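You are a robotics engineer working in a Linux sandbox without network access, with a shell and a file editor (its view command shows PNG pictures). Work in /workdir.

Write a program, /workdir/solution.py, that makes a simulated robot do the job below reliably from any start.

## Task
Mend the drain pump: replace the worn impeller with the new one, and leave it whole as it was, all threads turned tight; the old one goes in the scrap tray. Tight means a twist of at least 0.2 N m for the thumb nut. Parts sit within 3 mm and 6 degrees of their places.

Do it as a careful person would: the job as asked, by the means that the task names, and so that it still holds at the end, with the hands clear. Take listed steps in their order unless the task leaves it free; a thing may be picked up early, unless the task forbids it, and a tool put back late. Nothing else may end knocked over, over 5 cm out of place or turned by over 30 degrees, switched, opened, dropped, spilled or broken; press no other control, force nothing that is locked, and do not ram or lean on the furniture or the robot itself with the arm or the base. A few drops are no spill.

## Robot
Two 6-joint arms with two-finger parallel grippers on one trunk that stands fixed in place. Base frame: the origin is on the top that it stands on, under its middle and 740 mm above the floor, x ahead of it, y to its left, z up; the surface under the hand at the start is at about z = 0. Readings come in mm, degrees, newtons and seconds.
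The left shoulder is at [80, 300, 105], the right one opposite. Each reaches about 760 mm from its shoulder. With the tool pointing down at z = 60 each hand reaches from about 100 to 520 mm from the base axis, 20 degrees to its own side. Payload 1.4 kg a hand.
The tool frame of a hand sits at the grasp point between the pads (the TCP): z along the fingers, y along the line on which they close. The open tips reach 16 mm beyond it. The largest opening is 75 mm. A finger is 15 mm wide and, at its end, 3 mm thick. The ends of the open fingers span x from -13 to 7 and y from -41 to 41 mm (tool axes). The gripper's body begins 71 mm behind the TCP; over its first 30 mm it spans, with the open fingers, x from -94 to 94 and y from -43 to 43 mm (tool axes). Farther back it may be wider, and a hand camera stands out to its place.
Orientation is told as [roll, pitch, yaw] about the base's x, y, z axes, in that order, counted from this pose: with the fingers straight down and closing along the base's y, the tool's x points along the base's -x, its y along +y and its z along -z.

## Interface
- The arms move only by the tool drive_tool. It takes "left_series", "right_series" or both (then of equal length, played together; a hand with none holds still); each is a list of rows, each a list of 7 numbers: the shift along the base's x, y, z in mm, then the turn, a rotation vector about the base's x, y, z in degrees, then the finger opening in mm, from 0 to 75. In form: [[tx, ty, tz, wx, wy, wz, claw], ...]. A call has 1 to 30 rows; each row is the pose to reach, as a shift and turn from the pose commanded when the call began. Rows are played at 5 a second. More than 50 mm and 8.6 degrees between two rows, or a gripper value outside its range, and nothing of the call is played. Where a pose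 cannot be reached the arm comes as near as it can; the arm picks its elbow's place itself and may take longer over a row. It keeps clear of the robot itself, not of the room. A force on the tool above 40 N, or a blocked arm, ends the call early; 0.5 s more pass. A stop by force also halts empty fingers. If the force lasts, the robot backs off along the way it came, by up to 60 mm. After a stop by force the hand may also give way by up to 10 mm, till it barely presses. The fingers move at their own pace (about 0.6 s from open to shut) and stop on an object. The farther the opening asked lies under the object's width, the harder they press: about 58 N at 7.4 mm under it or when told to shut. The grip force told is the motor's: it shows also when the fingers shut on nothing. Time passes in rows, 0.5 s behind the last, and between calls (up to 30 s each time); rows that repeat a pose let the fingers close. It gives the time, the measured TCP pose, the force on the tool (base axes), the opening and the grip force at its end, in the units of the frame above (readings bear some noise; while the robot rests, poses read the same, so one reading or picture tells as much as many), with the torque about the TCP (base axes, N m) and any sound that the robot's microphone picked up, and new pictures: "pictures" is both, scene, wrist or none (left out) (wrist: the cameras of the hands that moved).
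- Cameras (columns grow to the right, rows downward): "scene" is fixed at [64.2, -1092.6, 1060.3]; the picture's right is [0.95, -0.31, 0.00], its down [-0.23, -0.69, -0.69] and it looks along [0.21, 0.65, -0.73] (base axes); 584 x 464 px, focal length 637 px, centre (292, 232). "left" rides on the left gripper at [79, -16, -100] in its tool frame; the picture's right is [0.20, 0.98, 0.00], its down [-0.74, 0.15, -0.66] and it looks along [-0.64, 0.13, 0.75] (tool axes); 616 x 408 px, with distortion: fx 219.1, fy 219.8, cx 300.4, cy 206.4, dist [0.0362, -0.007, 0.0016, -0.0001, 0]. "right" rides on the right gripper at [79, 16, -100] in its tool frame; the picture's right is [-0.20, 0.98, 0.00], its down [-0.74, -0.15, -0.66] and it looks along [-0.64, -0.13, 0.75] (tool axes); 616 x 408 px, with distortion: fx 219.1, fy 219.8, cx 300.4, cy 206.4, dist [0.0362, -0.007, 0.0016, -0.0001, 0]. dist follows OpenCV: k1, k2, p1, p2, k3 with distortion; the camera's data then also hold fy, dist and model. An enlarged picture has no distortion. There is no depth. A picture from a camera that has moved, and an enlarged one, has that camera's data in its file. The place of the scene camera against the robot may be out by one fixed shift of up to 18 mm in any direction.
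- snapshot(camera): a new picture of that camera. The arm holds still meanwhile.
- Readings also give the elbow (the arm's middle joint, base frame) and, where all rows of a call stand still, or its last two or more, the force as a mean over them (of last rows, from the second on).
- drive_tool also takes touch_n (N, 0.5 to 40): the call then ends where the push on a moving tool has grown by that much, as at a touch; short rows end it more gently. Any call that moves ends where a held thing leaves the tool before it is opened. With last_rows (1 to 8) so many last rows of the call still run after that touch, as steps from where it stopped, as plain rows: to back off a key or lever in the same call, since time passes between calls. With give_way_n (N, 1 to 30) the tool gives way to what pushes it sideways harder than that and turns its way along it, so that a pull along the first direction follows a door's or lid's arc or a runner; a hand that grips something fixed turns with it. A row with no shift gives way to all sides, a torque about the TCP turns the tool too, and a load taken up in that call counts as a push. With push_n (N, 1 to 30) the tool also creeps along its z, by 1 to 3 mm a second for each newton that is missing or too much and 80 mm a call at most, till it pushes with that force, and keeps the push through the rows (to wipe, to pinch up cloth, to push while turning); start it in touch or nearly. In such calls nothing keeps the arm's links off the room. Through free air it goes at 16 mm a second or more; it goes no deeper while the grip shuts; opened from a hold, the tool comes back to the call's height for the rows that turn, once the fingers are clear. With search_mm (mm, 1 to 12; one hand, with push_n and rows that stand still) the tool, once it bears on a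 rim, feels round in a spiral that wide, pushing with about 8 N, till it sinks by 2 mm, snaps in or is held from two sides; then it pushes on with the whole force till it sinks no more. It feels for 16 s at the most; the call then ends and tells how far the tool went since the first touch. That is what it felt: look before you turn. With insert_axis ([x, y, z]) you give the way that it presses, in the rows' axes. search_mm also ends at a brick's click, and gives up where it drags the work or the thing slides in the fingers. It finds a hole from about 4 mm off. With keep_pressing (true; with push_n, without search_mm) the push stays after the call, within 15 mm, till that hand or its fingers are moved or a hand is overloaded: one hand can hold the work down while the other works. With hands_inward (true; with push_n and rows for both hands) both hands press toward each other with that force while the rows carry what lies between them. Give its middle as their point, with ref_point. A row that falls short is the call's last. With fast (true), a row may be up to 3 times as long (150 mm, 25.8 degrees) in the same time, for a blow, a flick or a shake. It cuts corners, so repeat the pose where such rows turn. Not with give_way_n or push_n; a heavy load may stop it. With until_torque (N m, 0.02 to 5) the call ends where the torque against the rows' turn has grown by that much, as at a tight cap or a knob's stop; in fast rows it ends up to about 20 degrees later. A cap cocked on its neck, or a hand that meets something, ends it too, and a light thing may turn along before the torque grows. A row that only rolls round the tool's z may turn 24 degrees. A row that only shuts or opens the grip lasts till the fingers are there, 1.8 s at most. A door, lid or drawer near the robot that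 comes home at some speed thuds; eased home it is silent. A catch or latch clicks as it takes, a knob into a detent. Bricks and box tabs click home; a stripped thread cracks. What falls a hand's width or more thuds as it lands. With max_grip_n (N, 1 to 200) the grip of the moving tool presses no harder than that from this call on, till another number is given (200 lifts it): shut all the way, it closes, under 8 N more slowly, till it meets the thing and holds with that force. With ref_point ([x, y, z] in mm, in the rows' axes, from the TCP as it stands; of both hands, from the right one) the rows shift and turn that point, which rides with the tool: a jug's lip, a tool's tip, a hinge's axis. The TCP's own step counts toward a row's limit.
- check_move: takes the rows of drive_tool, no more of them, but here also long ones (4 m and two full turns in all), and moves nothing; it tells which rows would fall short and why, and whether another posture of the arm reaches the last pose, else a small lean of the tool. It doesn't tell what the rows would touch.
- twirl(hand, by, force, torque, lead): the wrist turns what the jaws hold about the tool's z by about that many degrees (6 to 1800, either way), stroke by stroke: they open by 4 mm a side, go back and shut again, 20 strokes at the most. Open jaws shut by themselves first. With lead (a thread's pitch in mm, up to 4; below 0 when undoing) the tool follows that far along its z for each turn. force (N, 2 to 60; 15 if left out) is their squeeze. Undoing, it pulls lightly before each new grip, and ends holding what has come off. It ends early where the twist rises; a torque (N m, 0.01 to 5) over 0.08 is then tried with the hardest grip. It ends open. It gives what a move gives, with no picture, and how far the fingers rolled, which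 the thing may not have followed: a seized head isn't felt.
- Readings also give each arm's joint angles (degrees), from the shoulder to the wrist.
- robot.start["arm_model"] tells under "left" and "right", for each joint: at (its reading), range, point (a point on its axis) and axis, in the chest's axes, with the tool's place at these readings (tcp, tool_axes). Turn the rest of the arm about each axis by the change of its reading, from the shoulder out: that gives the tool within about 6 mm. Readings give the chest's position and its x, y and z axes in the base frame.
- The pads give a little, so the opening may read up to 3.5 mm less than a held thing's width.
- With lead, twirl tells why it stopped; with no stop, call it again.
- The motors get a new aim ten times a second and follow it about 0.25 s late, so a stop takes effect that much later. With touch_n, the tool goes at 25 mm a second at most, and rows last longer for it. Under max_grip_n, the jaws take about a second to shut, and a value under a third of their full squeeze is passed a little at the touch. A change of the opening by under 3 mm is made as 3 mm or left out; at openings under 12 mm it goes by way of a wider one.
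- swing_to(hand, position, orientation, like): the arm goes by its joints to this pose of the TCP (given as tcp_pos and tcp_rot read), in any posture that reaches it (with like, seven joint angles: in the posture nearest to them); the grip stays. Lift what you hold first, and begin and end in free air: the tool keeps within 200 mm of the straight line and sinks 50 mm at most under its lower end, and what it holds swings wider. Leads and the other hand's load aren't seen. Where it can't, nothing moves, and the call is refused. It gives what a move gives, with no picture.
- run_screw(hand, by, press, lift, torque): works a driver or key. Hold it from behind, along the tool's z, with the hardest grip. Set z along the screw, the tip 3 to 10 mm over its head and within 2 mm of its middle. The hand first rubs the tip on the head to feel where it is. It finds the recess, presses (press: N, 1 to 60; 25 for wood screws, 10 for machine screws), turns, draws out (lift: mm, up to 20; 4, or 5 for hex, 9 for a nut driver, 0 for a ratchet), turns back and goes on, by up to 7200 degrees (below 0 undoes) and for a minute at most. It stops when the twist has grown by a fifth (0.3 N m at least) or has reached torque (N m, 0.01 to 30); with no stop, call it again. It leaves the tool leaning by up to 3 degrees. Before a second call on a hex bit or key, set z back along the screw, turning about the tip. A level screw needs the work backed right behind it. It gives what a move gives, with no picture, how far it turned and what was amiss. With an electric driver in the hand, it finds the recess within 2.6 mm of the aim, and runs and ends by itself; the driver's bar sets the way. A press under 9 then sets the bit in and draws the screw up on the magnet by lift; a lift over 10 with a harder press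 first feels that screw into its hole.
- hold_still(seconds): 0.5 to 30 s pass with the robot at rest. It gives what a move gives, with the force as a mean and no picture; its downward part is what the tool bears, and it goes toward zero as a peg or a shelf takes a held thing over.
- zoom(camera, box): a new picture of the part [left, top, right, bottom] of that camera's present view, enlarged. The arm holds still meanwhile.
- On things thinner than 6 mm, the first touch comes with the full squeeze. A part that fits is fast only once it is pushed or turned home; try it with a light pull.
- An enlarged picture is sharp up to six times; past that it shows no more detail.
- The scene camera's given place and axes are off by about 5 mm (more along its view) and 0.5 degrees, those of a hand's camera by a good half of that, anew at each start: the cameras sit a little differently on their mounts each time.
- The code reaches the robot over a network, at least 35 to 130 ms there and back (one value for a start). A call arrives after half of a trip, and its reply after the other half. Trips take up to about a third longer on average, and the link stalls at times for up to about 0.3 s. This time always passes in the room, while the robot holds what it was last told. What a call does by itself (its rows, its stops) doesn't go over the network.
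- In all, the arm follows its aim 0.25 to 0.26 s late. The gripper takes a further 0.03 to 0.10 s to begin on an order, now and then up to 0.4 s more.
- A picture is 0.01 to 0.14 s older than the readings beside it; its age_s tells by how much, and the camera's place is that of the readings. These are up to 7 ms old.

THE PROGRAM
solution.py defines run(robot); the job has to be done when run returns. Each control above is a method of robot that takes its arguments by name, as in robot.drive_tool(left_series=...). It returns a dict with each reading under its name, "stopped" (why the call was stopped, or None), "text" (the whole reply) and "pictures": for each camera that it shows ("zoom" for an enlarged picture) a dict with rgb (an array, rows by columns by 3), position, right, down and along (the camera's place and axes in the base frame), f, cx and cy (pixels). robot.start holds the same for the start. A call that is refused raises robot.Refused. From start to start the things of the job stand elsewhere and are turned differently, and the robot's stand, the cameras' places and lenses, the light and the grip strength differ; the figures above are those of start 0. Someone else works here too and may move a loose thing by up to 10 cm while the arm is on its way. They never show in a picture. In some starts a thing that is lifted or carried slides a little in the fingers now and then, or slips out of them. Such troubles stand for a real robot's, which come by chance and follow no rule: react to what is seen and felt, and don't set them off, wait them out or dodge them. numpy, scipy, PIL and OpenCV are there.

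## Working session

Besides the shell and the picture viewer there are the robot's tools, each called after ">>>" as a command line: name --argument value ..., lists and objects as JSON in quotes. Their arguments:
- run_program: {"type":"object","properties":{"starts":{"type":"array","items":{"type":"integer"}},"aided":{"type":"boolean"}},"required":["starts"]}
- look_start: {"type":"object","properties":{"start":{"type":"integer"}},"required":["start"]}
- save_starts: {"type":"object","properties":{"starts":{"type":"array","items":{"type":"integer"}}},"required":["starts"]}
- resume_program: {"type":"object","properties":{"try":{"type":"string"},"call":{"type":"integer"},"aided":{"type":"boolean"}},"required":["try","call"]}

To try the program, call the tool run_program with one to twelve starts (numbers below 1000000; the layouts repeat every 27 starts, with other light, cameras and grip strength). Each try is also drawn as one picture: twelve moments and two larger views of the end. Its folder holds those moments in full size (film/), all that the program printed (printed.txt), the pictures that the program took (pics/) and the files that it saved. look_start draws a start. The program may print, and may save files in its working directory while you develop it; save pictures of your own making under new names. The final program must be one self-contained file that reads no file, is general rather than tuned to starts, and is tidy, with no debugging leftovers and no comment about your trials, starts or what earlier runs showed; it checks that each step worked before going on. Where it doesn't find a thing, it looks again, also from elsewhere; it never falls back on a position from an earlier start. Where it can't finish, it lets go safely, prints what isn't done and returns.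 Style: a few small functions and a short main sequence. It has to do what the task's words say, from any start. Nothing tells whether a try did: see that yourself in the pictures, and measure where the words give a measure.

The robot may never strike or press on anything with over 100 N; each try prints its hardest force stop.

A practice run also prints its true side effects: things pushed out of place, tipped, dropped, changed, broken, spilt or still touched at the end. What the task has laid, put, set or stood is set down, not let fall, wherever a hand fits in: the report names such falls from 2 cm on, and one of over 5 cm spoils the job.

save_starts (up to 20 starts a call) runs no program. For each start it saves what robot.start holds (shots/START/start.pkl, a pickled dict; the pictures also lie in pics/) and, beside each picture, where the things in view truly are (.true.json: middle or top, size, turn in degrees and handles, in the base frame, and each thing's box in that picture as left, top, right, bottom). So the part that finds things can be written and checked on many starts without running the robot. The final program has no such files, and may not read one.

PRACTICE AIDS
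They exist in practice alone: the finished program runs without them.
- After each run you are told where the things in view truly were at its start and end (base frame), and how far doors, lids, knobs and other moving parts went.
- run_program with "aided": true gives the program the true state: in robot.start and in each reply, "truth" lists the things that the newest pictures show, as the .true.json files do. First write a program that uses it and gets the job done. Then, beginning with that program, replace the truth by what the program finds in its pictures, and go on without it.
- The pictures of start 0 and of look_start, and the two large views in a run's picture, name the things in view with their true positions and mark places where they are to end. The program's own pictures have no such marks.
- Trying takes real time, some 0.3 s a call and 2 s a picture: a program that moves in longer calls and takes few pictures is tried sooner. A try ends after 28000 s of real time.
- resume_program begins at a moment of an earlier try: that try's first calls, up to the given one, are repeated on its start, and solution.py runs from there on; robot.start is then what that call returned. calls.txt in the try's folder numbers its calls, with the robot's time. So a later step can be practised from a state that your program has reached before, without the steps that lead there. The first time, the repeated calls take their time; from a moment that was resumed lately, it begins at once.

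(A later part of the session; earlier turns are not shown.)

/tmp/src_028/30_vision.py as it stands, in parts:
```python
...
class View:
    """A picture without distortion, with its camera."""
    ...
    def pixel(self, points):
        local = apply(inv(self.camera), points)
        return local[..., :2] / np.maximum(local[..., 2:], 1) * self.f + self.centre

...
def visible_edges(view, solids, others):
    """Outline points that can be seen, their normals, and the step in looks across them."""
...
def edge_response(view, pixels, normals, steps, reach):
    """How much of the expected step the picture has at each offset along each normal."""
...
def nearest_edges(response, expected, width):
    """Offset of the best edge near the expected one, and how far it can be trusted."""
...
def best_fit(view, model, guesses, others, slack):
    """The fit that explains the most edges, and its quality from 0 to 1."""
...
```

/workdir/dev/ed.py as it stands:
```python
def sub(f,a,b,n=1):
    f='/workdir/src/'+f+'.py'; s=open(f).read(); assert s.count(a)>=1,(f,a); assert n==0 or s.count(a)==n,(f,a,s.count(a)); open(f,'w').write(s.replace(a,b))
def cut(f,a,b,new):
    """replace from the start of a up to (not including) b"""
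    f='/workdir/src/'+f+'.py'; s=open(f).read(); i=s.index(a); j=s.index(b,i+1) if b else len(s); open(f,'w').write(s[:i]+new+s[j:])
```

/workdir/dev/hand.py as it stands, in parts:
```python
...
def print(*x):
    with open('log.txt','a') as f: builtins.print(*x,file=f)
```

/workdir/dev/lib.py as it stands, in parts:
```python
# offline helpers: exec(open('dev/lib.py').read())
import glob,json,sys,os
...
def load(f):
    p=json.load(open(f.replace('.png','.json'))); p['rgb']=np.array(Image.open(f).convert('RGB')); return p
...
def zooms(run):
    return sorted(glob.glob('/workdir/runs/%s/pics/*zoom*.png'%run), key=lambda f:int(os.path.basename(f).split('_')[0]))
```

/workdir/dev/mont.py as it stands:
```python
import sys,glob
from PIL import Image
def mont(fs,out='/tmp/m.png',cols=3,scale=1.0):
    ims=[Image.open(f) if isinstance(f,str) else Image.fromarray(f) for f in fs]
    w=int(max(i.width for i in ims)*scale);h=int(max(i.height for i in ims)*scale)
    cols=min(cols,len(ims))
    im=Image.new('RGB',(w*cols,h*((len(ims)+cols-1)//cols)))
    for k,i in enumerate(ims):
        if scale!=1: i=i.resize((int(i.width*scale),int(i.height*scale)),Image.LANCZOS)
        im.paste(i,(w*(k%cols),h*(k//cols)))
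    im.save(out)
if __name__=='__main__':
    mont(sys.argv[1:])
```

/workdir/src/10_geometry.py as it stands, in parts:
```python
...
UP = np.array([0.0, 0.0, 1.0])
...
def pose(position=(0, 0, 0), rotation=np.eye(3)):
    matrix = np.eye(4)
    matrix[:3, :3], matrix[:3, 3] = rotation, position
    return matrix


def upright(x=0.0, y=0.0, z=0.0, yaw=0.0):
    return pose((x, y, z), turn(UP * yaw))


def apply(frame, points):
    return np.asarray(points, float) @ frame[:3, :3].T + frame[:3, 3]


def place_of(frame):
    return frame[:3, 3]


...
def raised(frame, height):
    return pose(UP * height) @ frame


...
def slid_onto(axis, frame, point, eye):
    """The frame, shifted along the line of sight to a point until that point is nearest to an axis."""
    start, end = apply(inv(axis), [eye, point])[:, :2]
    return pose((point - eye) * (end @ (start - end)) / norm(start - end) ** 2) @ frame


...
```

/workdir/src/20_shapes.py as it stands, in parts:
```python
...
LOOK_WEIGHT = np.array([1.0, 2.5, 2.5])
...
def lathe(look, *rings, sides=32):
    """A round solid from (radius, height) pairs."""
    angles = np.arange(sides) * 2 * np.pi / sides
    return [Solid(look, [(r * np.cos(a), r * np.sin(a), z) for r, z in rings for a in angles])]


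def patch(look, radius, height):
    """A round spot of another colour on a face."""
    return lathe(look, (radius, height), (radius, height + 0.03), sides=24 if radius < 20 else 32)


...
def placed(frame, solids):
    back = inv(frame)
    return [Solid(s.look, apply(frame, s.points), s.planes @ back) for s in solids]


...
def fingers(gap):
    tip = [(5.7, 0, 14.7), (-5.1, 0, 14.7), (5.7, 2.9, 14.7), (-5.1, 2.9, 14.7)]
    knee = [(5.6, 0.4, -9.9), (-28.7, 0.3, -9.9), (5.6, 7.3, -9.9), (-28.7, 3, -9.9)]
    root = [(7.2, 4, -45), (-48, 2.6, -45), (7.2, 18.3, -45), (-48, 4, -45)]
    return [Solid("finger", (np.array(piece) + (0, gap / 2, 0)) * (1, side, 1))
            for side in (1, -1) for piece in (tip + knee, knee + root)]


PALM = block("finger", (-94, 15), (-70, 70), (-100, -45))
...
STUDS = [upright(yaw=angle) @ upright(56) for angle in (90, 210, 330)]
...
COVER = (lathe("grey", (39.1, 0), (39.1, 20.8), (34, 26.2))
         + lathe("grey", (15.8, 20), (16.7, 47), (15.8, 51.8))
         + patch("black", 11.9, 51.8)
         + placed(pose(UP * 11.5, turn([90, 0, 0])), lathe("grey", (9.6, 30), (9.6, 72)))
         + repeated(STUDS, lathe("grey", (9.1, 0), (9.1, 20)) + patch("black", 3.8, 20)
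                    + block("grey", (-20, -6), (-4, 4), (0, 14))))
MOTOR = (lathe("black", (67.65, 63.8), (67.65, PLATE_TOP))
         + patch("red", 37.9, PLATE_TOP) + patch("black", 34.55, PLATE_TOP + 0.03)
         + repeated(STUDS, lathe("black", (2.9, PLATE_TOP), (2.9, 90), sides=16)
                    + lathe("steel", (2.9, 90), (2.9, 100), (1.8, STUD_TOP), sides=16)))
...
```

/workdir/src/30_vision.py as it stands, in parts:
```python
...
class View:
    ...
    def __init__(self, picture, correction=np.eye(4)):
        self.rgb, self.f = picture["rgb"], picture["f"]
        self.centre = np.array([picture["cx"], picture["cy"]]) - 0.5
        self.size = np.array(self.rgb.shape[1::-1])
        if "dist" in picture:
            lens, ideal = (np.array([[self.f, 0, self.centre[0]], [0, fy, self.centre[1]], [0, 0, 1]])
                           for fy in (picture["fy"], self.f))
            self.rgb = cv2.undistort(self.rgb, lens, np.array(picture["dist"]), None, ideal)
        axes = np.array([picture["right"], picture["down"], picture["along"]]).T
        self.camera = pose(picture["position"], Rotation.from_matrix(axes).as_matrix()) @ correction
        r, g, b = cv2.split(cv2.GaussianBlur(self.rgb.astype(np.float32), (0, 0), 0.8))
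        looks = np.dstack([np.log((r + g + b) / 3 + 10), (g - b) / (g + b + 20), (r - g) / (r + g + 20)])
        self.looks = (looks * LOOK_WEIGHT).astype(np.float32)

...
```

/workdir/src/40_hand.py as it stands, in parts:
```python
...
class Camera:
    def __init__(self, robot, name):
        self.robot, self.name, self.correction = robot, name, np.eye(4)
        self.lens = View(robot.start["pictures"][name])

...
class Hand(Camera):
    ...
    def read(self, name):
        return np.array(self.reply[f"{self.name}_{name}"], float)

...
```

```bash
cd /workdir && grep -v '^    \.' runs/030_start19/log.txt | awk '/STEP mount cover call 331/{p=1} /call 411/{p=0} p' | cut -c1-170 ;  grep -v '^    \.' runs/030_start19/log.txt | awk '/call 629/{p=1} /call 657/{p=0} p' | cut -c1-170; tail -5 runs/030_start13/log.txt | cut -c1-200
```

```text
STEP mount cover call 331 1155
 plan cover 2.13
 travel right level 140 [103.8 102.   96.8] [ 84.1  30.   69.9  73.9  99.7 -50.6]
   see 105 cover 0.88 [101.8 102.5   5.2] [0.3 2.  0.4] (107, 94, 26, -2, 0)
  miss [ -1.4   2.5 -25.8] 0.97 [-0.8 -2.5  2.  -0.1 -0.  -0.7]
   see 106 cover 0.84 [102.3 102.4   4.4] [0.2 2.2 0.5] (107, 94, 26, -2, 0)
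  miss [-0.4  1.2 -0.5] 0.37 [ 0.2 -0.5 -1.5  1.5  0.3  0.9]
   see 107 cover 0.83 [102.9 102.6   4.4] [0.1 2.1 0.5] (107, 94, 26, -2, 0)
  lift 6.8
 travel right level 170 [ 339.9 -148.9  172.9] [26.2 13.1 76.1 85.  84.9 41. ]
   see 108 pump 0.89 [ 329.4 -151.     0.2] [  -1.8   -1.3 -150.5] (336, -151, 51, -153, 0)
   see 108 cover 0.9 [ 334.4 -149.2  128.2] [  -2.    -2.2 -149.5] (335, -143, 155, -152, 1)
  miss [ -1.9  -3.7 -22. ] 1.3 [ 0.2 -0.5 -1.5  1.5  0.3  0.9]
   see 109 pump 0.93 [ 328.3 -148.5    0. ] [  -2.2   -1.5 -150.1] (336, -151, 51, -153, 0)
   see 109 cover 0.92 [ 332.1 -152.6  106.2] [  -1.7   -1.5 -150.4] (334, -150, 132, -153, 1)
  miss [ 0.8  1.7 -0.3] 0.6 [-1.   0.3 -2.8  1.5  2.4 -0.2]
   see 110 pump 0.92 [ 328.  -148.2   -0. ] [  -2.4   -1.5 -149.7] (336, -151, 51, -153, 0)
   see 110 cover 0.9 [ 332.2 -149.1  104.5] [  -2.5   -1.9 -150. ] (334, -146, 131, -153, 0)
  miss [ 0.3 -1.6  1.3] 0.49 [-1.8 -3.7 -0.3 -0.1  0.9 -0.7]
   see 111 pump 0.96 [ 328.2 -147.8   -0.2] [  -2.6   -1.5 -149.5] (336, -151, 51, -153, 0)
   see 111 cover 0.89 [ 332.8 -150.5  103.6] [  -2.5   -1.5 -149.7] (334, -148, 130, -153, 0)
  miss [ 0.4 -0.1  2.1] 0.28 [-1.4 -2.6 -4.7  3.2 -0.4 -0.3]
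   see 112 pump 0.94 [ 328.3 -147.9   -0.1] [  -2.5   -1.5 -149.9] (336, -151, 51, -153, 0)
   see 112 cover 0.89 [ 333.6 -150.7  108.5] [  -2.5   -1.2 -149.5] (335, -148, 135, -152, 0)
  miss [-0.5  0.2 -2.7] 0.45 [-1.2 -2.4 -1.   0.6  0.4 -0.2]
   see 113 pump 0.93 [ 328.3 -148.2   -0.1] [  -2.6   -1.5 -149.9] (336, -151, 51, -153, 0)
   see 113 cover 0.9 [ 334.3 -150.8  105.6] [  -2.4   -1.3 -150. ] (336, -148, 132, -153, 0)
  miss [-1.  -0.1  0.2] 0.31 [-1.4 -2.8 -0.5  1.7  2.  -1.3]
  lined seen [-1.1  0.5 35.9] [ 0.2  0.2 -0.1] true (336, -148, 132, -153, 0) pump (336, -151, 51, -153, 0)
   see 114 pump 0.85 [ 330.  -148.5   -0.6] [  -2.3   -1.4 -149.1] (336, -151, 51, -153, 0)
   see 114 cover 0.92 [ 332.4 -149.4   70.1] [  -2.7   -0.9 -149.9] (334, -147, 96, -153, 1)
  inserted 9.0 seen [ 0.1 -0.8  0.8] [-0.4  0.6 -0.7] true (334, -147, 96, -153, 1) pump (336, -151, 51, -153, 0)
   see 115 pump 0.93 [ 329.1 -149.5   -1.7] [  -1.3   -1.4 -149.3] (336, -151, 51, -153, 0)
   see 115 cover 0.91 [ 330.9 -149.7   70. ] [  -2.    -1.6 -150. ] (334, -147, 96, -153, 0)
  released seen [ 0.3 -0.6  1.7] [-0.7 -0.1 -0.7] true (334, -147, 96, -153, 0) pump (336, -151, 51, -153, 0)
TROUBLE the cover has not gone home
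STEP mount cover call 375 1270
 plan cover 0.45
 travel right level 90 [ 332.5 -150.3  161.7] [27.8 10.7 81.7 79.3 92.3 -1.9]
   see 116 pump 0.91 [ 332.  -147.6   -2. ] [  -1.1   -1.  -149.1] (336, -151, 51, -153, 0)
   see 116 cover 0.92 [ 333.3 -147.9   69.4] [  -1.5   -1.3 -149.8] (334, -147, 96, -153, 0)
  miss [  2.3   1.9 -29.4] 0.66 [0. 0. 0. 0. 0. 0.]
   see 117 pump 0.88 [ 333.2 -147.4   -1.6] [  -1.3   -0.9 -149.1] (336, -151, 51, -153, 0)
   see 117 cover 0.92 [ 334.6 -148.1   69.5] [  -1.6   -1.3 -149.9] (334, -147, 96, -153, 0)
  miss [ 0.9 -0.2  1.7] 0.15 [ 0.3 -1.2 -1.2  1.7  0.  -0.4]
   see 118 pump 0.86 [ 333.6 -147.3   -1.3] [  -1.5   -0.8 -149. ] (336, -151, 51, -153, 0)
   see 118 cover 0.92 [ 335.  -148.1   69.7] [  -1.8   -1.3 -149.8] (334, -147, 96, -153, 0)
  lift 9.1
 travel right level 170 [ 335.7 -149.9  171.1] [28.2 11.2 78.8 81.  91.3 -2.6]
   see 119 pump 0.87 [ 332.  -147.7   -0.2] [  -1.7   -0.9 -149.3] (336, -151, 51, -153, 0)
   see 119 cover 0.18 [ 337.4 -148.3  131.2] [  -1.4   -0.7 -148.9] (336, -146, 143, -152, 0)
   see 119 cover 0.84 [ 336.8 -148.3  116.7] [  -1.3   -1.2 -148.9] (336, -146, 143, -152, 0)
  miss [ -2.   -1.8 -11. ] 0.66 [ 0.3 -1.2 -1.2  1.7  0.  -0.4]
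   see 120 pump 0.95 [ 331.9 -147.    -0. ] [  -1.9   -1.3 -148.9] (336, -151, 51, -153, 0)
   see 120 cover 0.87 [ 333.7 -149.5  105.4] [  -1.9   -1.1 -149. ] (333, -148, 132, -152, 1)
  miss [2.3 0.8 0.5] 0.24 [-0.6 -0.4 -2.1  0.7 -0.7  0.6]
   see 121 pump 0.95 [ 331.2 -147.1   -0.7] [  -1.9   -1.4 -149.5] (336, -151, 51, -153, 0)
   see 121 cover 0.87 [ 334.5 -149.1  105.4] [  -1.7   -1.3 -148.9] (334, -148, 132, -152, 0)
  miss [ 0.9  0.1 -0.2] 0.59 [-0.2  2.3 -4.6  1.4 -0.6 -0.4]
   see 122 pump 0.96 [ 331.3 -146.8   -0.2] [  -2.    -1.5 -149.4] (336, -151, 51, -153, 0)
   see 122 cover 0.85 [ 335.5 -149.2  104.3] [  -1.9   -1.9 -149.4] (335, -148, 131, -152, 0)
  miss [-0.3  0.2  1.4] 0.45 [-0.7 -0.8 -3.4  0.3 -0.4  1.1]
  lined seen [ 0.3  0.5 34.6] [ 0.2 -0.4  0. ] true (335, -148, 131, -152, 0) pump (336, -151, 51, -153, 0)
   see 123 pump 0.78 [ 332.7 -147.3   -0.9] [  -1.8   -1.2 -149.3] (336, -151, 51, -153, 0)
   see 123 cover 0.91 [ 334.6 -148.1   69.7] [  -1.9   -1.1 -149.5] (334, -147, 96, -152, 0)
  inserted 6.6 seen [ 0.2 -0.5  0.6] [-0.1  0.1 -0.2] true (334, -147, 96, -152, 0) pump (336, -151, 51, -153, 0)
   see 124 pump 0.89 [ 332.2 -147.6   -1.4] [  -1.2   -1.  -149.5] (336, -151, 51, -153, 0)
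   see 124 cover 0.92 [ 333.5 -148.4   69.6] [  -1.6   -1.4 -149.5] (334, -147, 96, -152, 0)
  released seen [ 0.5 -0.2  1. ] [-0.4 -0.4 -0.1] true (334, -147, 96, -152, 0) pump (336, -151, 51, -153, 0)
STEP mount thumb nut call 629 2192
 plan thumb nut 0.46
 travel right level 160 [152.1  -0.2  61.2] [ 72.4   9.9 105.6  54.7  91.4  -2. ]
   see 192 thumb nut 0.0 [151.9  -0.1   3.1] [  0.6  -0.5 119.6] (91, 4, 9, 165, 0)
TROUBLE the thumb nut is not where it should be
 travel right level 90 [ 263.8 -249.2  200. ] [ 14.  -15.1  97.6  82.6  90.   -0. ]
   candidate [435. -30.   0.] 0.43
   spot 193 thumb nut 0.35 [426.6 -30.7  14.6] [88.4 85.  90.5] (365, -103, 99, -61, 0)
   candidate [ 430. -175.    0.] 0.37
   spot 194 thumb nut 0.32 [ 434.3 -170.5    7.4] [ 0.2 -0.  -0. ] (362, -200, 99, -167, 0)
 travel right level 90 [ 257.3 -228.2  200. ] [ 20.  -15.1  97.6  82.6  90.   -0. ]
   candidate [435. -30.   0.] 0.45
   spot 195 thumb nut 0.37 [427.4 -33.5  15. ] [-174.5   89.8 -175.1] (365, -103, 99, -61, 0)
   candidate [ 430. -175.    0.] 0.36
   spot 196 thumb nut 0.33 [ 437.  -170.5   28.1] [179.8   0.1  -5. ] (362, -200, 99, -167, 0)
 travel right level 90 [ 195.  -139.1  200. ] [ 50.  -15.1  97.6  82.6  90.    0. ]
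   candidate [ 445. -190.    0.] 0.37
   spot 197 thumb nut 0.28 [ 452.3 -200.6   18.6] [-92.   85.    0.1] (362, -200, 99, -167, 0)
 travel right level 90 [ 263.8 -249.2  200. ] [ 14.  -15.1  97.6  82.6  90.   -0. ]
 travel left level 90 [270.  296.8 200. ] [ -0.9 -15.1  97.6  82.6  90.    0. ]
 travel left level 90 [257.3 228.2 200. ] [-20.  -15.1  97.6  82.6  90.    0. ]
   candidate [ 470. -230.    0.] 0.32
   spot 198 thumb nut 0.13 [ 479.7 -226.9   17.8] [   1.5   90.  -147.9] (362, -200, 99, -167, 0)
 travel left level 90 [195.  139.1 200. ] [-50.  -15.1  97.6  82.6  90.   -0. ]
   candidate [90.  5.  0.] 0.71
   spot 199 thumb nut 0.84 [86.9 -1.3  2.2] [ 0.2  0.  -3. ] (86, 5, 9, 165, 0)
    . 29 33.8 r 7 [ 309.8 -299.7  372. ] lag [-1.  -4.   0.8] F [0.6 2.4 2.9] T [-6 12 -6] gap 74.9 0.0 True 
STEP study cover call 30 45
 plan cover 443.68
    . 31 36.3 r 7 [ 265.7 -300.3  208.6] lag [-0.  -3.8  0.4] F [-0.3 -0.2 -0.1] T [-1 -6  4] gap 74.9 0.0 True 
 travel right level 90 [615.2 243.4 174.4] [44.3 66.6 14.5 89.6 90.8 -1.4]
```

```bash
cd /workdir && grep -v '^    \.' runs/030_start13/log.txt | cut -c1-170; grep -h -E 'STEP mount|  inserted|  released' runs/030_start{0,5,19}/log.txt | cut -c1-120 | grep -A2 nut | grep -v '^--'; python3 dev/mont.py runs/030_start0/fit16{4,5,6}.jpg runs/030_start5/fit13{1,2,3}.jpg
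```

```text
 travel left level 90 [270.  296.7 200. ] [ -0.9 -15.1  97.6  82.6  90.    0. ]
calibrate left [ 0.7 -0.2  1.4] 0.87
   candidate [545. 265.   0.] 0.36
   spot 2 pump 0.45 [563.1 248.4   8.7] [ 0.2  0.1 28.3] (202, 23, 51, -162, 0)
   candidate [590. 225.   0.] 0.32
   spot 3 pump 0.82 [613.5 243.2  14.4] [-0.1  0.9  0.8] (202, 23, 51, -162, 0)
   candidate [405. 130.   0.] 0.76
   spot 4 scrap tray 0.81 [411.6 116.1 -11.2] [ 4.6  1.8 57.7] (425, 126, 14, -120, 0)
   candidate [ 450. -115.    0.] 0.57
   spot 5 new impeller 0.18 [ 451.3 -120.5    8.4] [ 0.1  0.  43.8] (167, -186, 12, 140, 0)
   candidate [515. 555.   0.] 0.47
   spot 6 new impeller 0.15 [526.5 556.3  19.6] [ 0.  -0.3 29.9] (167, -186, 12, 140, 0)
   candidate [685. 315.   0.] 0.46
   spot 7 new impeller 0.1 [694.3 296.4  15.3] [ 0.1  0.1 -0.1] (167, -186, 12, 140, 0)
 travel left level 90 [225.5 170.7 200. ] [-38.  -15.1  97.6  82.6  90.   -0. ]
calibrate left [-0.6 -0.6 -0.2] 0.85
   candidate [ 145. -160.    0.] 0.81
   spot 9 new impeller 0.75 [ 146.2 -185.2  -13. ] [ 4.1  1.7 19.9] (167, -186, 12, 140, 0)
 travel left level 90 [270.  296.7 200. ] [ -0.9 -15.1  97.6  82.6  90.    0. ]
 travel right level 90 [ 270.  -296.4  200. ] [  1.  -15.1  97.6  82.6  90.   -0. ]
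calibrate right [0.5 0.  2.9] 0.85
 travel right level 90 [ 225.5 -170.7  200. ] [ 38.  -15.1  97.6  82.6  90.    0. ]
calibrate right [-0.6 -0.3  0.2] 0.86
 travel right level 90 [ 270.  -296.4  200. ] [  1.  -15.1  97.6  82.6  90.   -0. ]
STEP study cover call 30 45
 plan cover 443.68
 travel right level 90 [615.2 243.4 174.4] [44.3 66.6 14.5 89.6 90.8 -1.4]
STEP mount thumb nut call 339 1048
  inserted 8.8 seen [0.1 0.9 6. ] [ 0.1 -0.1 -0.1] true (307, -271, 105, 179, 0) pump (251, -266, 51, -95, 0)
  released seen [0.3 0.1 6.6] [-0.1  0.1  0. ] true (307, -271, 105, 179, 0) pump (251, -266, 51, -95, 0)
STEP mount thumb nut call 429 1368
  inserted 7.0 seen [ 1.2 -0.2  5.2] [-0.4 -0.7 -0.1] true (227, -216, 105, -95, 0) pump (251, -266, 51, -94, 0)
  released seen [ 0.  -0.2  6. ] [0.1 0.1 0. ] true (227, -216, 105, -95, 0) pump (251, -266, 51, -94, 0)
STEP mount thumb nut call 530 1791
  inserted 6.0 seen [ 0.6 -0.6 10.4] [-0.9 -0.1  0. ] true (219, -310, 111, 135, 2) pump (250, -266, 51, -93, 0)
STEP mount thumb nut call 555 1860
  inserted 8.5 seen [ 0.4 -0.1 10.3] [-1.3 -0.3  0.1] true (218, -310, 111, 135, 2) pump (250, -266, 51, -93, 0)
STEP mount thumb nut call 571 1904
  inserted 6.5 seen [ 1.8 -0.3 10.3] [-0.6 -0.4 -0.5] true (219, -309, 111, 135, 1) pump (250, -266, 51, -93, 0)
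STEP mount thumb nut call 586 1933
  inserted 8.6 seen [ 1.3  1.6 10.2] [-0.8 -0.3 -0. ] true (217, -309, 111, 135, 2) pump (250, -266, 51, -93, 0)
STEP mount thumb nut call 600 1972
  inserted 8.1 seen [ 0.7 -1.3 10.3] [-1.5 -0.2  0. ] true (219, -310, 111, 135, 2) pump (250, -266, 51, -93, 0)
STEP mount thumb nut call 616 2018
  inserted 7.0 seen [ 0.5  0.7 10.1] [-1.2 -0.1  0.1] true (217, -310, 111, 135, 2) pump (250, -266, 51, -93, 0)
STEP mount new impeller call 325 1151
STEP mount thumb nut call 385 1295
  inserted 7.0 seen [1.  0.9 5.6] [ 0.5 -0.6 -0.1] true (503, -333, 105, -92, 0) pump (450, -318, 51, -106, 0)
  released seen [ 0.1 -0.1  6.5] [0.  0.1 0. ] true (503, -333, 105, -92, 0) pump (450, -318, 51, -106, 0)
STEP mount thumb nut call 485 1666
  inserted 6.1 seen [ 0.5 -0.8  5.7] [-0.4 -0.  -0.3] true (436, -264, 105, 50, 0) pump (450, -318, 51, -106, 0)
  released seen [-0.1 -0.3  6.6] [-0.  -0.  -0.1] true (436, -264, 105, 50, 0) pump (450, -318, 51, -106, 0)
STEP mount thumb nut call 571 2049
  inserted 6.5 seen [-1.3 -0.1  5.5] [-0.2  0.3  0. ] true (409, -357, 105, -26, 0) pump (449, -317, 51, -105, 0)
  released seen [-0.1  0.4  6.8] [-0.1 -0.   0.1] true (409, -357, 105, -25, 0) pump (449, -317, 51, -105, 0)
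STEP mount thumb nut call 411 1330
  inserted 8.8 seen [1.  1.8 4.7] [ 0.8 -0.2 -0.1] true (362, -200, 105, -154, 0) pump (336, -151, 51, -153, 0)
  released seen [ 0.4 -0.1  6.6] [-0.1  0.  -0. ] true (362, -200, 105, -154, 0) pump (336, -151, 51, -153, 0)
STEP mount thumb nut call 535 1775
  inserted 7.7 seen [1.2 1.1 6. ] [ 0.4 -0.4 -0.1] true (366, -103, 105, -47, 0) pump (336, -150, 51, -153, 0)
  released seen [ 0.2 -0.2  7.2] [-0.   0.1 -0. ] true (366, -103, 105, -47, 0) pump (336, -150, 51, -153, 0)
STEP mount thumb nut call 629 2192
STEP mount thumb nut call 657 2238
  inserted 6.8 seen [-1.4 -0.9  7. ] [-0.2  0.3  0.2] true (279, -148, 105, -66, 0) pump (335, -150, 51, -152, 0)
  released seen [ 0.1 -0.2  7.7] [-0.  -0.2  0.1] true (279, -148, 105, -66, 0) pump (335, -150, 51, -152, 0)
```

View /tmp/m.png

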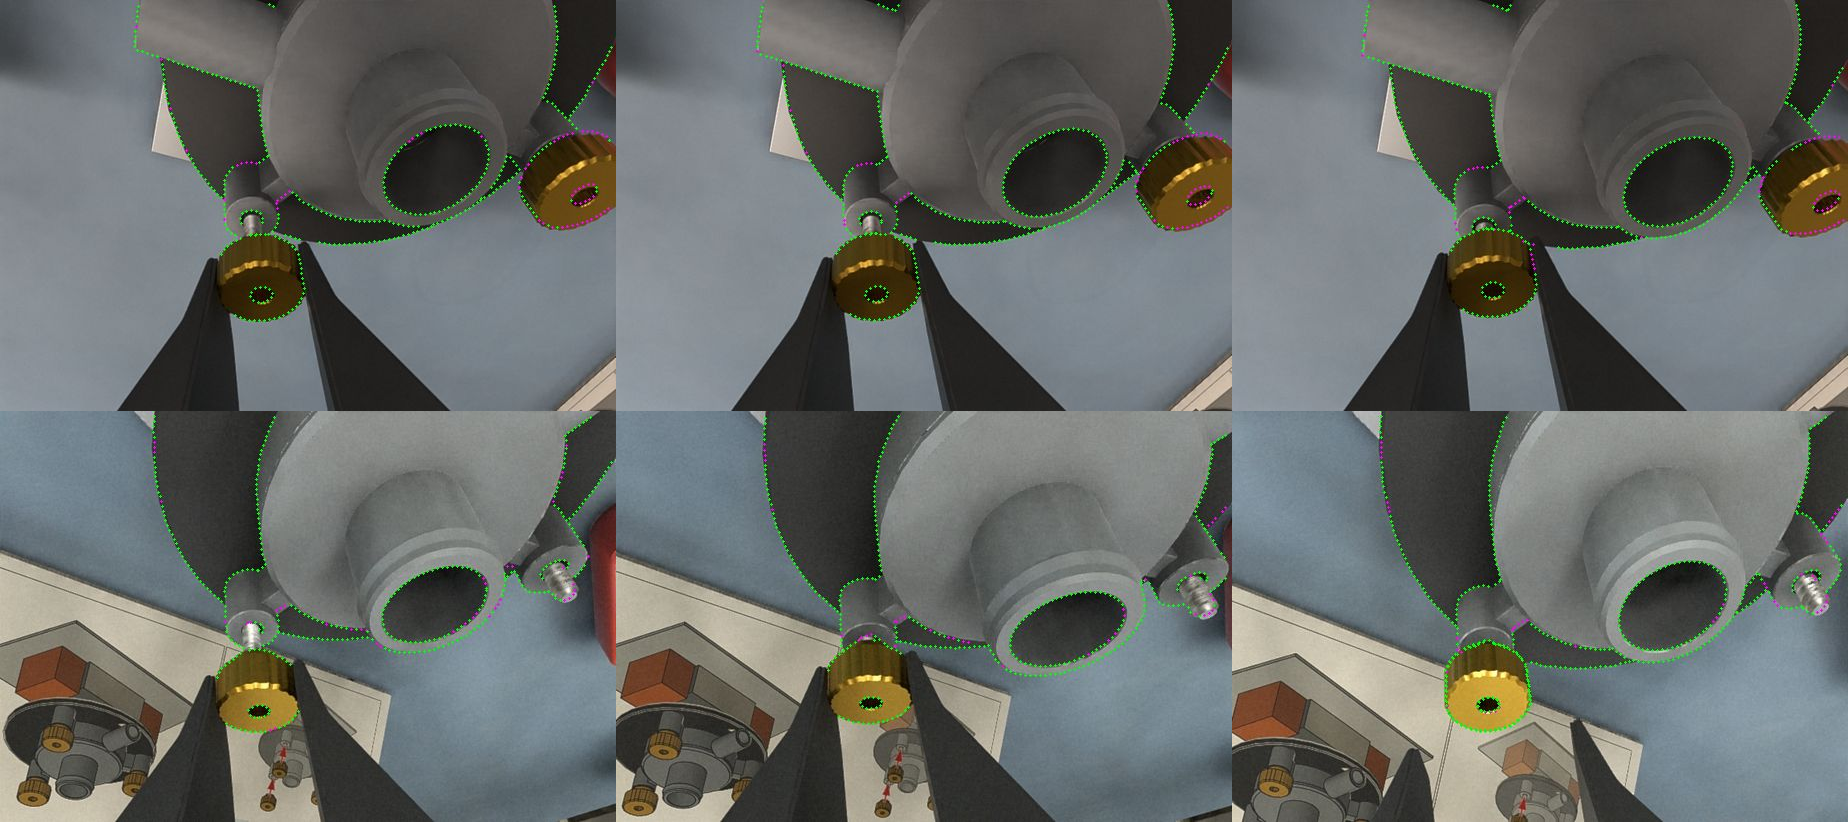

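```bash
cd /workdir && grep -n -A3 'see 165 pump' runs/030_start0/log.txt | head -3; grep -B2 'see 165 pump' runs/030_start0/log.txt | cut -c1-80;  grep -B1 'see 131 pump' runs/030_start5/log.txt | cut -c1-80; python3 - <<'E'
from PIL import Image
a=[]
for f,box in (('runs/030_start0/fit165.jpg',(190,190,330,330)),('runs/030_start5/fit131.jpg',(190,195,330,335)),('runs/030_start5/fit133.jpg',(190,195,330,335))):
    Image.open(f).crop(box).resize((616,616),Image.LANCZOS).save('/tmp/c%d.png'%len(a)); a.append('/tmp/c%d.png'%len(a))
import sys; sys.path.insert(0,'dev')
from mont import mont
mont(a+['runs/030_start13/fit002.jpg','runs/030_start13/fit003.jpg'],cols=3)
E
```

```text
924:   see 165 pump 0.84 [ 250.6 -270.2   -0.6] [ -0.2  -0.8 -93.7] (250, -266, 51, -93, 0)
925-   see 165 thumb nut 0.9 [ 219.5 -315.3  106.4] [-0.1  0.8 71.3] (218, -310, 117, 135, 1)
926-  miss [ 0.4 -0.1 -0.3] 0.1 [-4.1 -1.   1.  -3.5  1.4 -5.2]
  miss [-1.4  0.8  0.2] 0.15 [-3.1 -2.2  0.9 -2.6  0.6 -4.3]
    . 547 880.2 r 7 [ 218.1 -309.3  128.2] lag [-0.5  0.2  0.5] F [ 0.  -1.7  1.
   see 165 pump 0.84 [ 250.6 -270.2   -0.6] [ -0.2  -0.8 -93.7] (250, -266, 51, 
    . 402 654.2 r 7 [ 499.8 -335.2  128.4] lag [-0.1  0.3  0.6] F [-4.2 -0.2 -1.
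   see 131 pump 0.86 [ 449.9 -315.     0. ] [  -0.5    0.2 -106.6] (450, -318, 5
```

View /tmp/m.png

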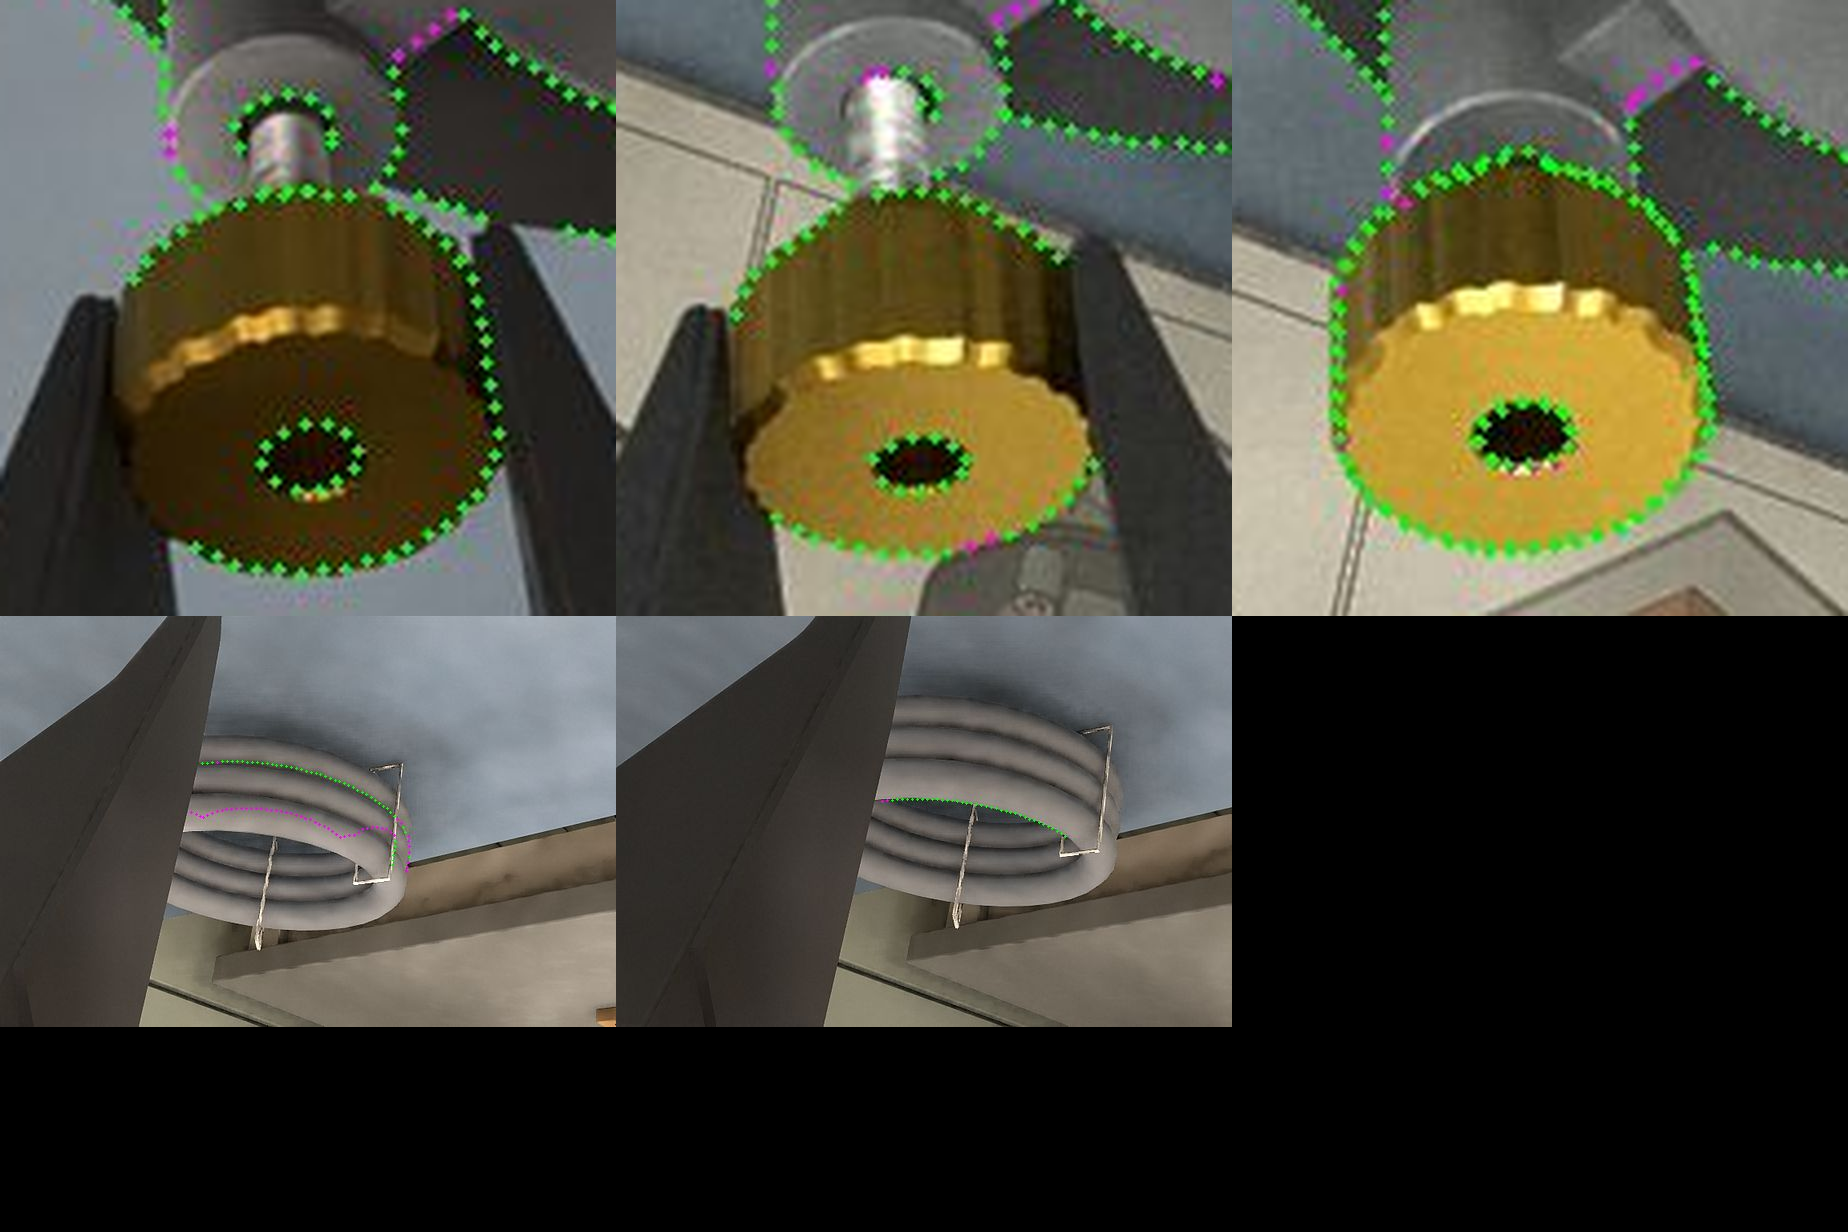

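```bash
cd /workdir && cat >> dev/lib.py <<'E'
import re
def nums(s): return [float(v) for v in re.findall(r'-?\d+\.?\d*', s)]
def seen(run):
    """list of (n, name, q, frame, line index), lines"""
    L=open('/workdir/runs/%s/log.txt'%run).read().split('\n'); out=[]
    for i,l in enumerate(L):
        m=re.match(r'   (see|spot) (\d+) ([a-z ]+) ([\d.]+) \[(.*?)\] \[(.*?)\]',l)
        if m: out.append((int(m[2]),m[3],float(m[4]),pose(nums(m[5]),Rotation.from_euler('xyz',nums(m[6]),degrees=True).as_matrix()),i))
    return out,L
def last_cell(run):
    return pickle.load(open(sorted(glob.glob('/workdir/runs/%s/cell*.pkl'%run))[-1],'rb'))
def hand_state(L,i):
    while not L[i].startswith(('    .','  !!')): i-=1
    w=L[i].split(); return {'l':0,'r':1}[w[3]], float(L[i].split('gap')[1].split()[0])
E
cat > /tmp/t.py <<'E'
exec(open('dev/lib.py').read())
def mark(*a): pass
def nut(r=12.7,c=0.0,rt=12.0,rc=8,cc=0.01): return (lathe("brass", (r-c-.001, 6),(r, 6+c), (r, 17.3), (rt, 18)) + lathe("brass", (rc-cc, 0),(rc,cc), (rc, 6.5)) + patch("bore", 3.27, 18))
V=dict(old=nut(),cham=nut(c=.7),cham2=nut(c=.7,cc=.5),small=nut(12.55,.6,11.85,cc=.4))
res={k:[] for k in V}
for run in ('030_start0','030_start5','030_start19'):
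    S,L=seen(run); Z=zooms(run); C=last_cell(run); print(len(Z),S[-1][0])
    k=0
    for a,b in zip(S,S[1:]):
        if a[0]==b[0] and a[1]=='pump' and b[1]=='thumb nut':
            nxt=L[b[4]+1]; held=nxt.startswith('  inserted')
            if not(held or nxt.startswith('  stroke')): continue
            k+=1
            if not held and k%6: continue
            if held and nums(nxt)[3]>9: continue
            h,gap=hand_state(L,b[4]); pic=load(Z[b[0]-1]); v=View(pic,C['cams'][h]['correction'])
            tool=View(pic).camera@inv(C['cams'][h]['mount'])
            others=placed(tool,fingers(gap+1.2*held)+PALM)+placed(a[3],MOTOR)+placed(raised(a[3],0)@upright(z=70),COVER)
            seat=min((a[3]@raised(s,90) for s in STUDS),key=lambda s:norm(place_of(s)-place_of(b[3])))
            for name,m in V.items():
                T,q=best_fit(v,m,[b[3]],others,(1.5,2,1,2))
                T2=slid_onto(seat,T,apply(T,UP*13),place_of(v.camera))
                res[name].append((held,(inv(seat)@T)[2,3]-(inv(seat)@T2)[2,3],q))
for k,r in res.items():
    r=np.array(r)
    for h in (0,1):
        x=r[r[:,0]==h]; print(k,h,len(x),'dz mean %.2f sd %.2f q %.2f'%(x[:,1].mean(),x[:,1].std(),x[:,2].mean()))
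E
time python3 /tmp/t.py
```

```text
188 188
214 214
232 232
old 0 46 dz mean -0.22 sd 0.49 q 0.86
old 1 8 dz mean -1.07 sd 0.40 q 0.81
cham 0 46 dz mean -0.04 sd 0.50 q 0.83
cham 1 8 dz mean -0.80 sd 0.28 q 0.77
cham2 0 46 dz mean 0.19 sd 0.53 q 0.83
cham2 1 8 dz mean -0.65 sd 0.35 q 0.74
small 0 46 dz mean 0.37 sd 0.55 q 0.82
small 1 8 dz mean -0.64 sd 0.37 q 0.73
real	0m6.068s
user	0m6.000s
sys	0m0.112s
```

```bash
cd /workdir && python3 - <<'E'
import sys; sys.path.insert(0,'dev')
from ed import *
sub('30_vision','cv2.split(cv2.GaussianBlur(self.rgb.astype(np.float32), (0, 0), 0.8))','cv2.split(self.rgb.astype(np.float32))')
sub('30_vision','self.looks = (looks * LOOK_WEIGHT).astype(np.float32)','self.looks = cv2.GaussianBlur((looks * LOOK_WEIGHT).astype(np.float32), (0, 0), 0.8)')
E
time python3 /tmp/t.py
```

```text
188 188
214 214
232 232
old 0 46 dz mean -0.10 sd 0.45 q 0.87
old 1 8 dz mean -1.01 sd 0.37 q 0.83
cham 0 46 dz mean 0.09 sd 0.53 q 0.84
cham 1 8 dz mean -0.78 sd 0.28 q 0.78
cham2 0 46 dz mean 0.30 sd 0.46 q 0.84
cham2 1 8 dz mean -0.65 sd 0.37 q 0.78
small 0 46 dz mean 0.47 sd 0.55 q 0.83
small 1 8 dz mean -0.66 sd 0.46 q 0.73
real	0m6.183s
user	0m6.279s
sys	0m0.080s
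```

```bash
cd /workdir && cat > /tmp/t.py <<'E'
exec(open('dev/lib.py').read())
def mark(*a): pass
def nut(r=12.7,c=0.0,rt=12.0,ct=0.7,rc=8,cc=0.01,z0=6,rb=3.27): return (lathe("brass", (r-c-.001, z0),(r, z0+c), (r, 18-ct), (rt, 18)) + lathe("brass", (rc-cc, 0),(rc,cc), (rc, 7)) + patch("bore", rb, 18))
D=[]
for run in ('030_start0','030_start5','030_start19'):
    S,L=seen(run); Z=zooms(run); C=last_cell(run)
    k=0
    for a,b in zip(S,S[1:]):
        if a[0]==b[0] and a[1]=='pump' and b[1]=='thumb nut':
            nxt=L[b[4]+1]; held=nxt.startswith('  inserted')
            if not(held or nxt.startswith('  stroke')): continue
            k+=1
            if not held and k%10: continue
            if held and nums(nxt)[3]>9: continue
            h,gap=hand_state(L,b[4]); pic=load(Z[b[0]-1]); v=View(pic,C['cams'][h]['correction'])
            tool=View(pic).camera@inv(C['cams'][h]['mount'])
            others=placed(tool,fingers(gap+1.2*held)+PALM)+placed(a[3],MOTOR)+placed(raised(a[3],0)@upright(z=70),COVER)
            seat=min((a[3]@raised(s,90) for s in STUDS),key=lambda s:norm(place_of(s)-place_of(b[3])))
            D.append((v,b[3],others,seat,held))
def test(**kw):
    m=nut(**kw); r=[]
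    for v,g,others,seat,held in D:
        T,q=best_fit(v,m,[g],others,(1.5,2,1,2)); T2=slid_onto(seat,T,apply(T,UP*13),place_of(v.camera))
        pts,nor,st=visible_edges(v,placed(T,m),others); off,tr=nearest_edges(edge_response(v,v.pixel(pts),nor,st,4),np.zeros(len(pts)),2)
        r.append((held,(inv(seat)@T)[2,3]-(inv(seat)@T2)[2,3],q,np.sqrt(np.average(np.minimum(off**2,2),weights=tr))))
    r=np.array(r); print(kw,*['| %d: dz %.2f sd %.2f q %.3f rms %.3f'%(h,x[:,1].mean(),x[:,1].std(),x[:,2].mean(),x[:,3].mean()) for h in (0,1) for x in [r[r[:,0]==h]]])
test()
for kw in (dict(rc=7.5),dict(rc=8.5),dict(cc=.6),dict(rt=11.5),dict(rt=12.4),dict(ct=1.2,rt=11.5),dict(r=12.9),dict(r=12.5),dict(z0=6.5),dict(z0=5.5),dict(rb=3.0),dict(rb=3.5),dict(r=12.8,rt=11.6,ct=1.1,rc=7.7)): test(**kw)
E
time python3 /tmp/t.py
```

```text
{} | 0: dz -0.12 sd 0.45 q 0.867 rms 0.612 | 1: dz -1.00 sd 0.38 q 0.827 rms 0.654
{'rc': 7.5} | 0: dz -0.07 sd 0.43 q 0.861 rms 0.616 | 1: dz -0.99 sd 0.40 q 0.806 rms 0.698
{'rc': 8.5} | 0: dz -0.20 sd 0.42 q 0.840 rms 0.697 | 1: dz -1.08 sd 0.36 q 0.820 rms 0.697
{'cc': 0.6} | 0: dz -0.07 sd 0.43 q 0.862 rms 0.619 | 1: dz -0.98 sd 0.40 q 0.807 rms 0.705
{'rt': 11.5} | 0: dz -0.09 sd 0.43 q 0.862 rms 0.632 | 1: dz -0.95 sd 0.39 q 0.827 rms 0.665
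{'rt': 12.4} | 0: dz -0.27 sd 0.50 q 0.875 rms 0.635 | 1: dz -1.15 sd 0.39 q 0.813 rms 0.691
{'ct': 1.2, 'rt': 11.5} | 0: dz 0.13 sd 0.44 q 0.841 rms 0.673 | 1: dz -0.79 sd 0.33 q 0.795 rms 0.723
{'r': 12.9} | 0: dz -0.56 sd 0.45 q 0.858 rms 0.663 | 1: dz -1.25 sd 0.45 q 0.825 rms 0.638
{'r': 12.5} | 0: dz 0.20 sd 0.49 q 0.866 rms 0.674 | 1: dz -0.80 sd 0.33 q 0.817 rms 0.706
{'z0': 6.5} | 0: dz 0.04 sd 0.44 q 0.859 rms 0.658 | 1: dz -0.75 sd 0.28 q 0.800 rms 0.734
{'z0': 5.5} | 0: dz -0.40 sd 0.46 q 0.852 rms 0.670 | 1: dz -1.31 sd 0.48 q 0.818 rms 0.702
{'rb': 3.0} | 0: dz -0.09 sd 0.48 q 0.860 rms 0.641 | 1: dz -0.97 sd 0.39 q 0.801 rms 0.664
{'rb': 3.5} | 0: dz -0.13 sd 0.44 q 0.852 rms 0.700 | 1: dz -1.02 sd 0.38 q 0.773 rms 0.766
{'r': 12.8, 'rt': 11.6, 'ct': 1.1, 'rc': 7.7} | 0: dz -0.13 sd 0.41 q 0.845 rms 0.668 | 1: dz -0.93 sd 0.40 q 0.816 rms 0.699
real	0m11.367s
user	0m11.419s
sys	0m0.116s
```

```bash
cd /workdir && sed -i '/^for kw in/d' /tmp/t.py && for g in 1.2 0 -2 -5; do sed "s/gap+1.2\*held/gap+$g*held/" /tmp/t.py > /tmp/t2.py; python3 /tmp/t2.py; done; sed 's/(1.5,2,1,2))/(1.5,2,.1,2))/' /tmp/t.py > /tmp/t2.py; python3 /tmp/t2.py;  sed 's/(1.5,2,1,2))/(1.5,2,4,2))/' /tmp/t.py > /tmp/t2.py; python3 /tmp/t2.py; sed 's/T,q=best_fit(v,m,\[g\],others,(1.5,2,1,2))/T,q=best_fit(v,m,[slid_onto(seat,g,apply(g,UP*13),place_of(v.camera))],others,(1.5,2,1,2))/' /tmp/t.py > /tmp/t2.py; python3 /tmp/t2.py; sed 's/(1.5,2,1,2))/(5,5,1,2))/' /tmp/t.py > /tmp/t2.py; python3 /tmp/t2.py;
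```

```text
{} | 0: dz -0.12 sd 0.45 q 0.867 rms 0.612 | 1: dz -1.00 sd 0.38 q 0.827 rms 0.654
{} | 0: dz -0.12 sd 0.45 q 0.867 rms 0.612 | 1: dz -0.97 sd 0.38 q 0.861 rms 0.551
{} | 0: dz -0.12 sd 0.45 q 0.867 rms 0.612 | 1: dz -0.99 sd 0.37 q 0.852 rms 0.540
{} | 0: dz -0.12 sd 0.45 q 0.867 rms 0.612 | 1: dz -0.99 sd 0.38 q 0.842 rms 0.550
{} | 0: dz -0.12 sd 0.44 q 0.865 rms 0.615 | 1: dz -1.00 sd 0.38 q 0.831 rms 0.656
{} | 0: dz -0.10 sd 0.47 q 0.875 rms 0.589 | 1: dz -0.98 sd 0.35 q 0.827 rms 0.616
{} | 0: dz -0.03 sd 0.34 q 0.865 rms 0.623 | 1: dz -0.29 sd 0.12 q 0.833 rms 0.660
{} | 0: dz -0.06 sd 0.70 q 0.878 rms 0.602 | 1: dz -0.96 sd 0.44 q 0.825 rms 0.648
```

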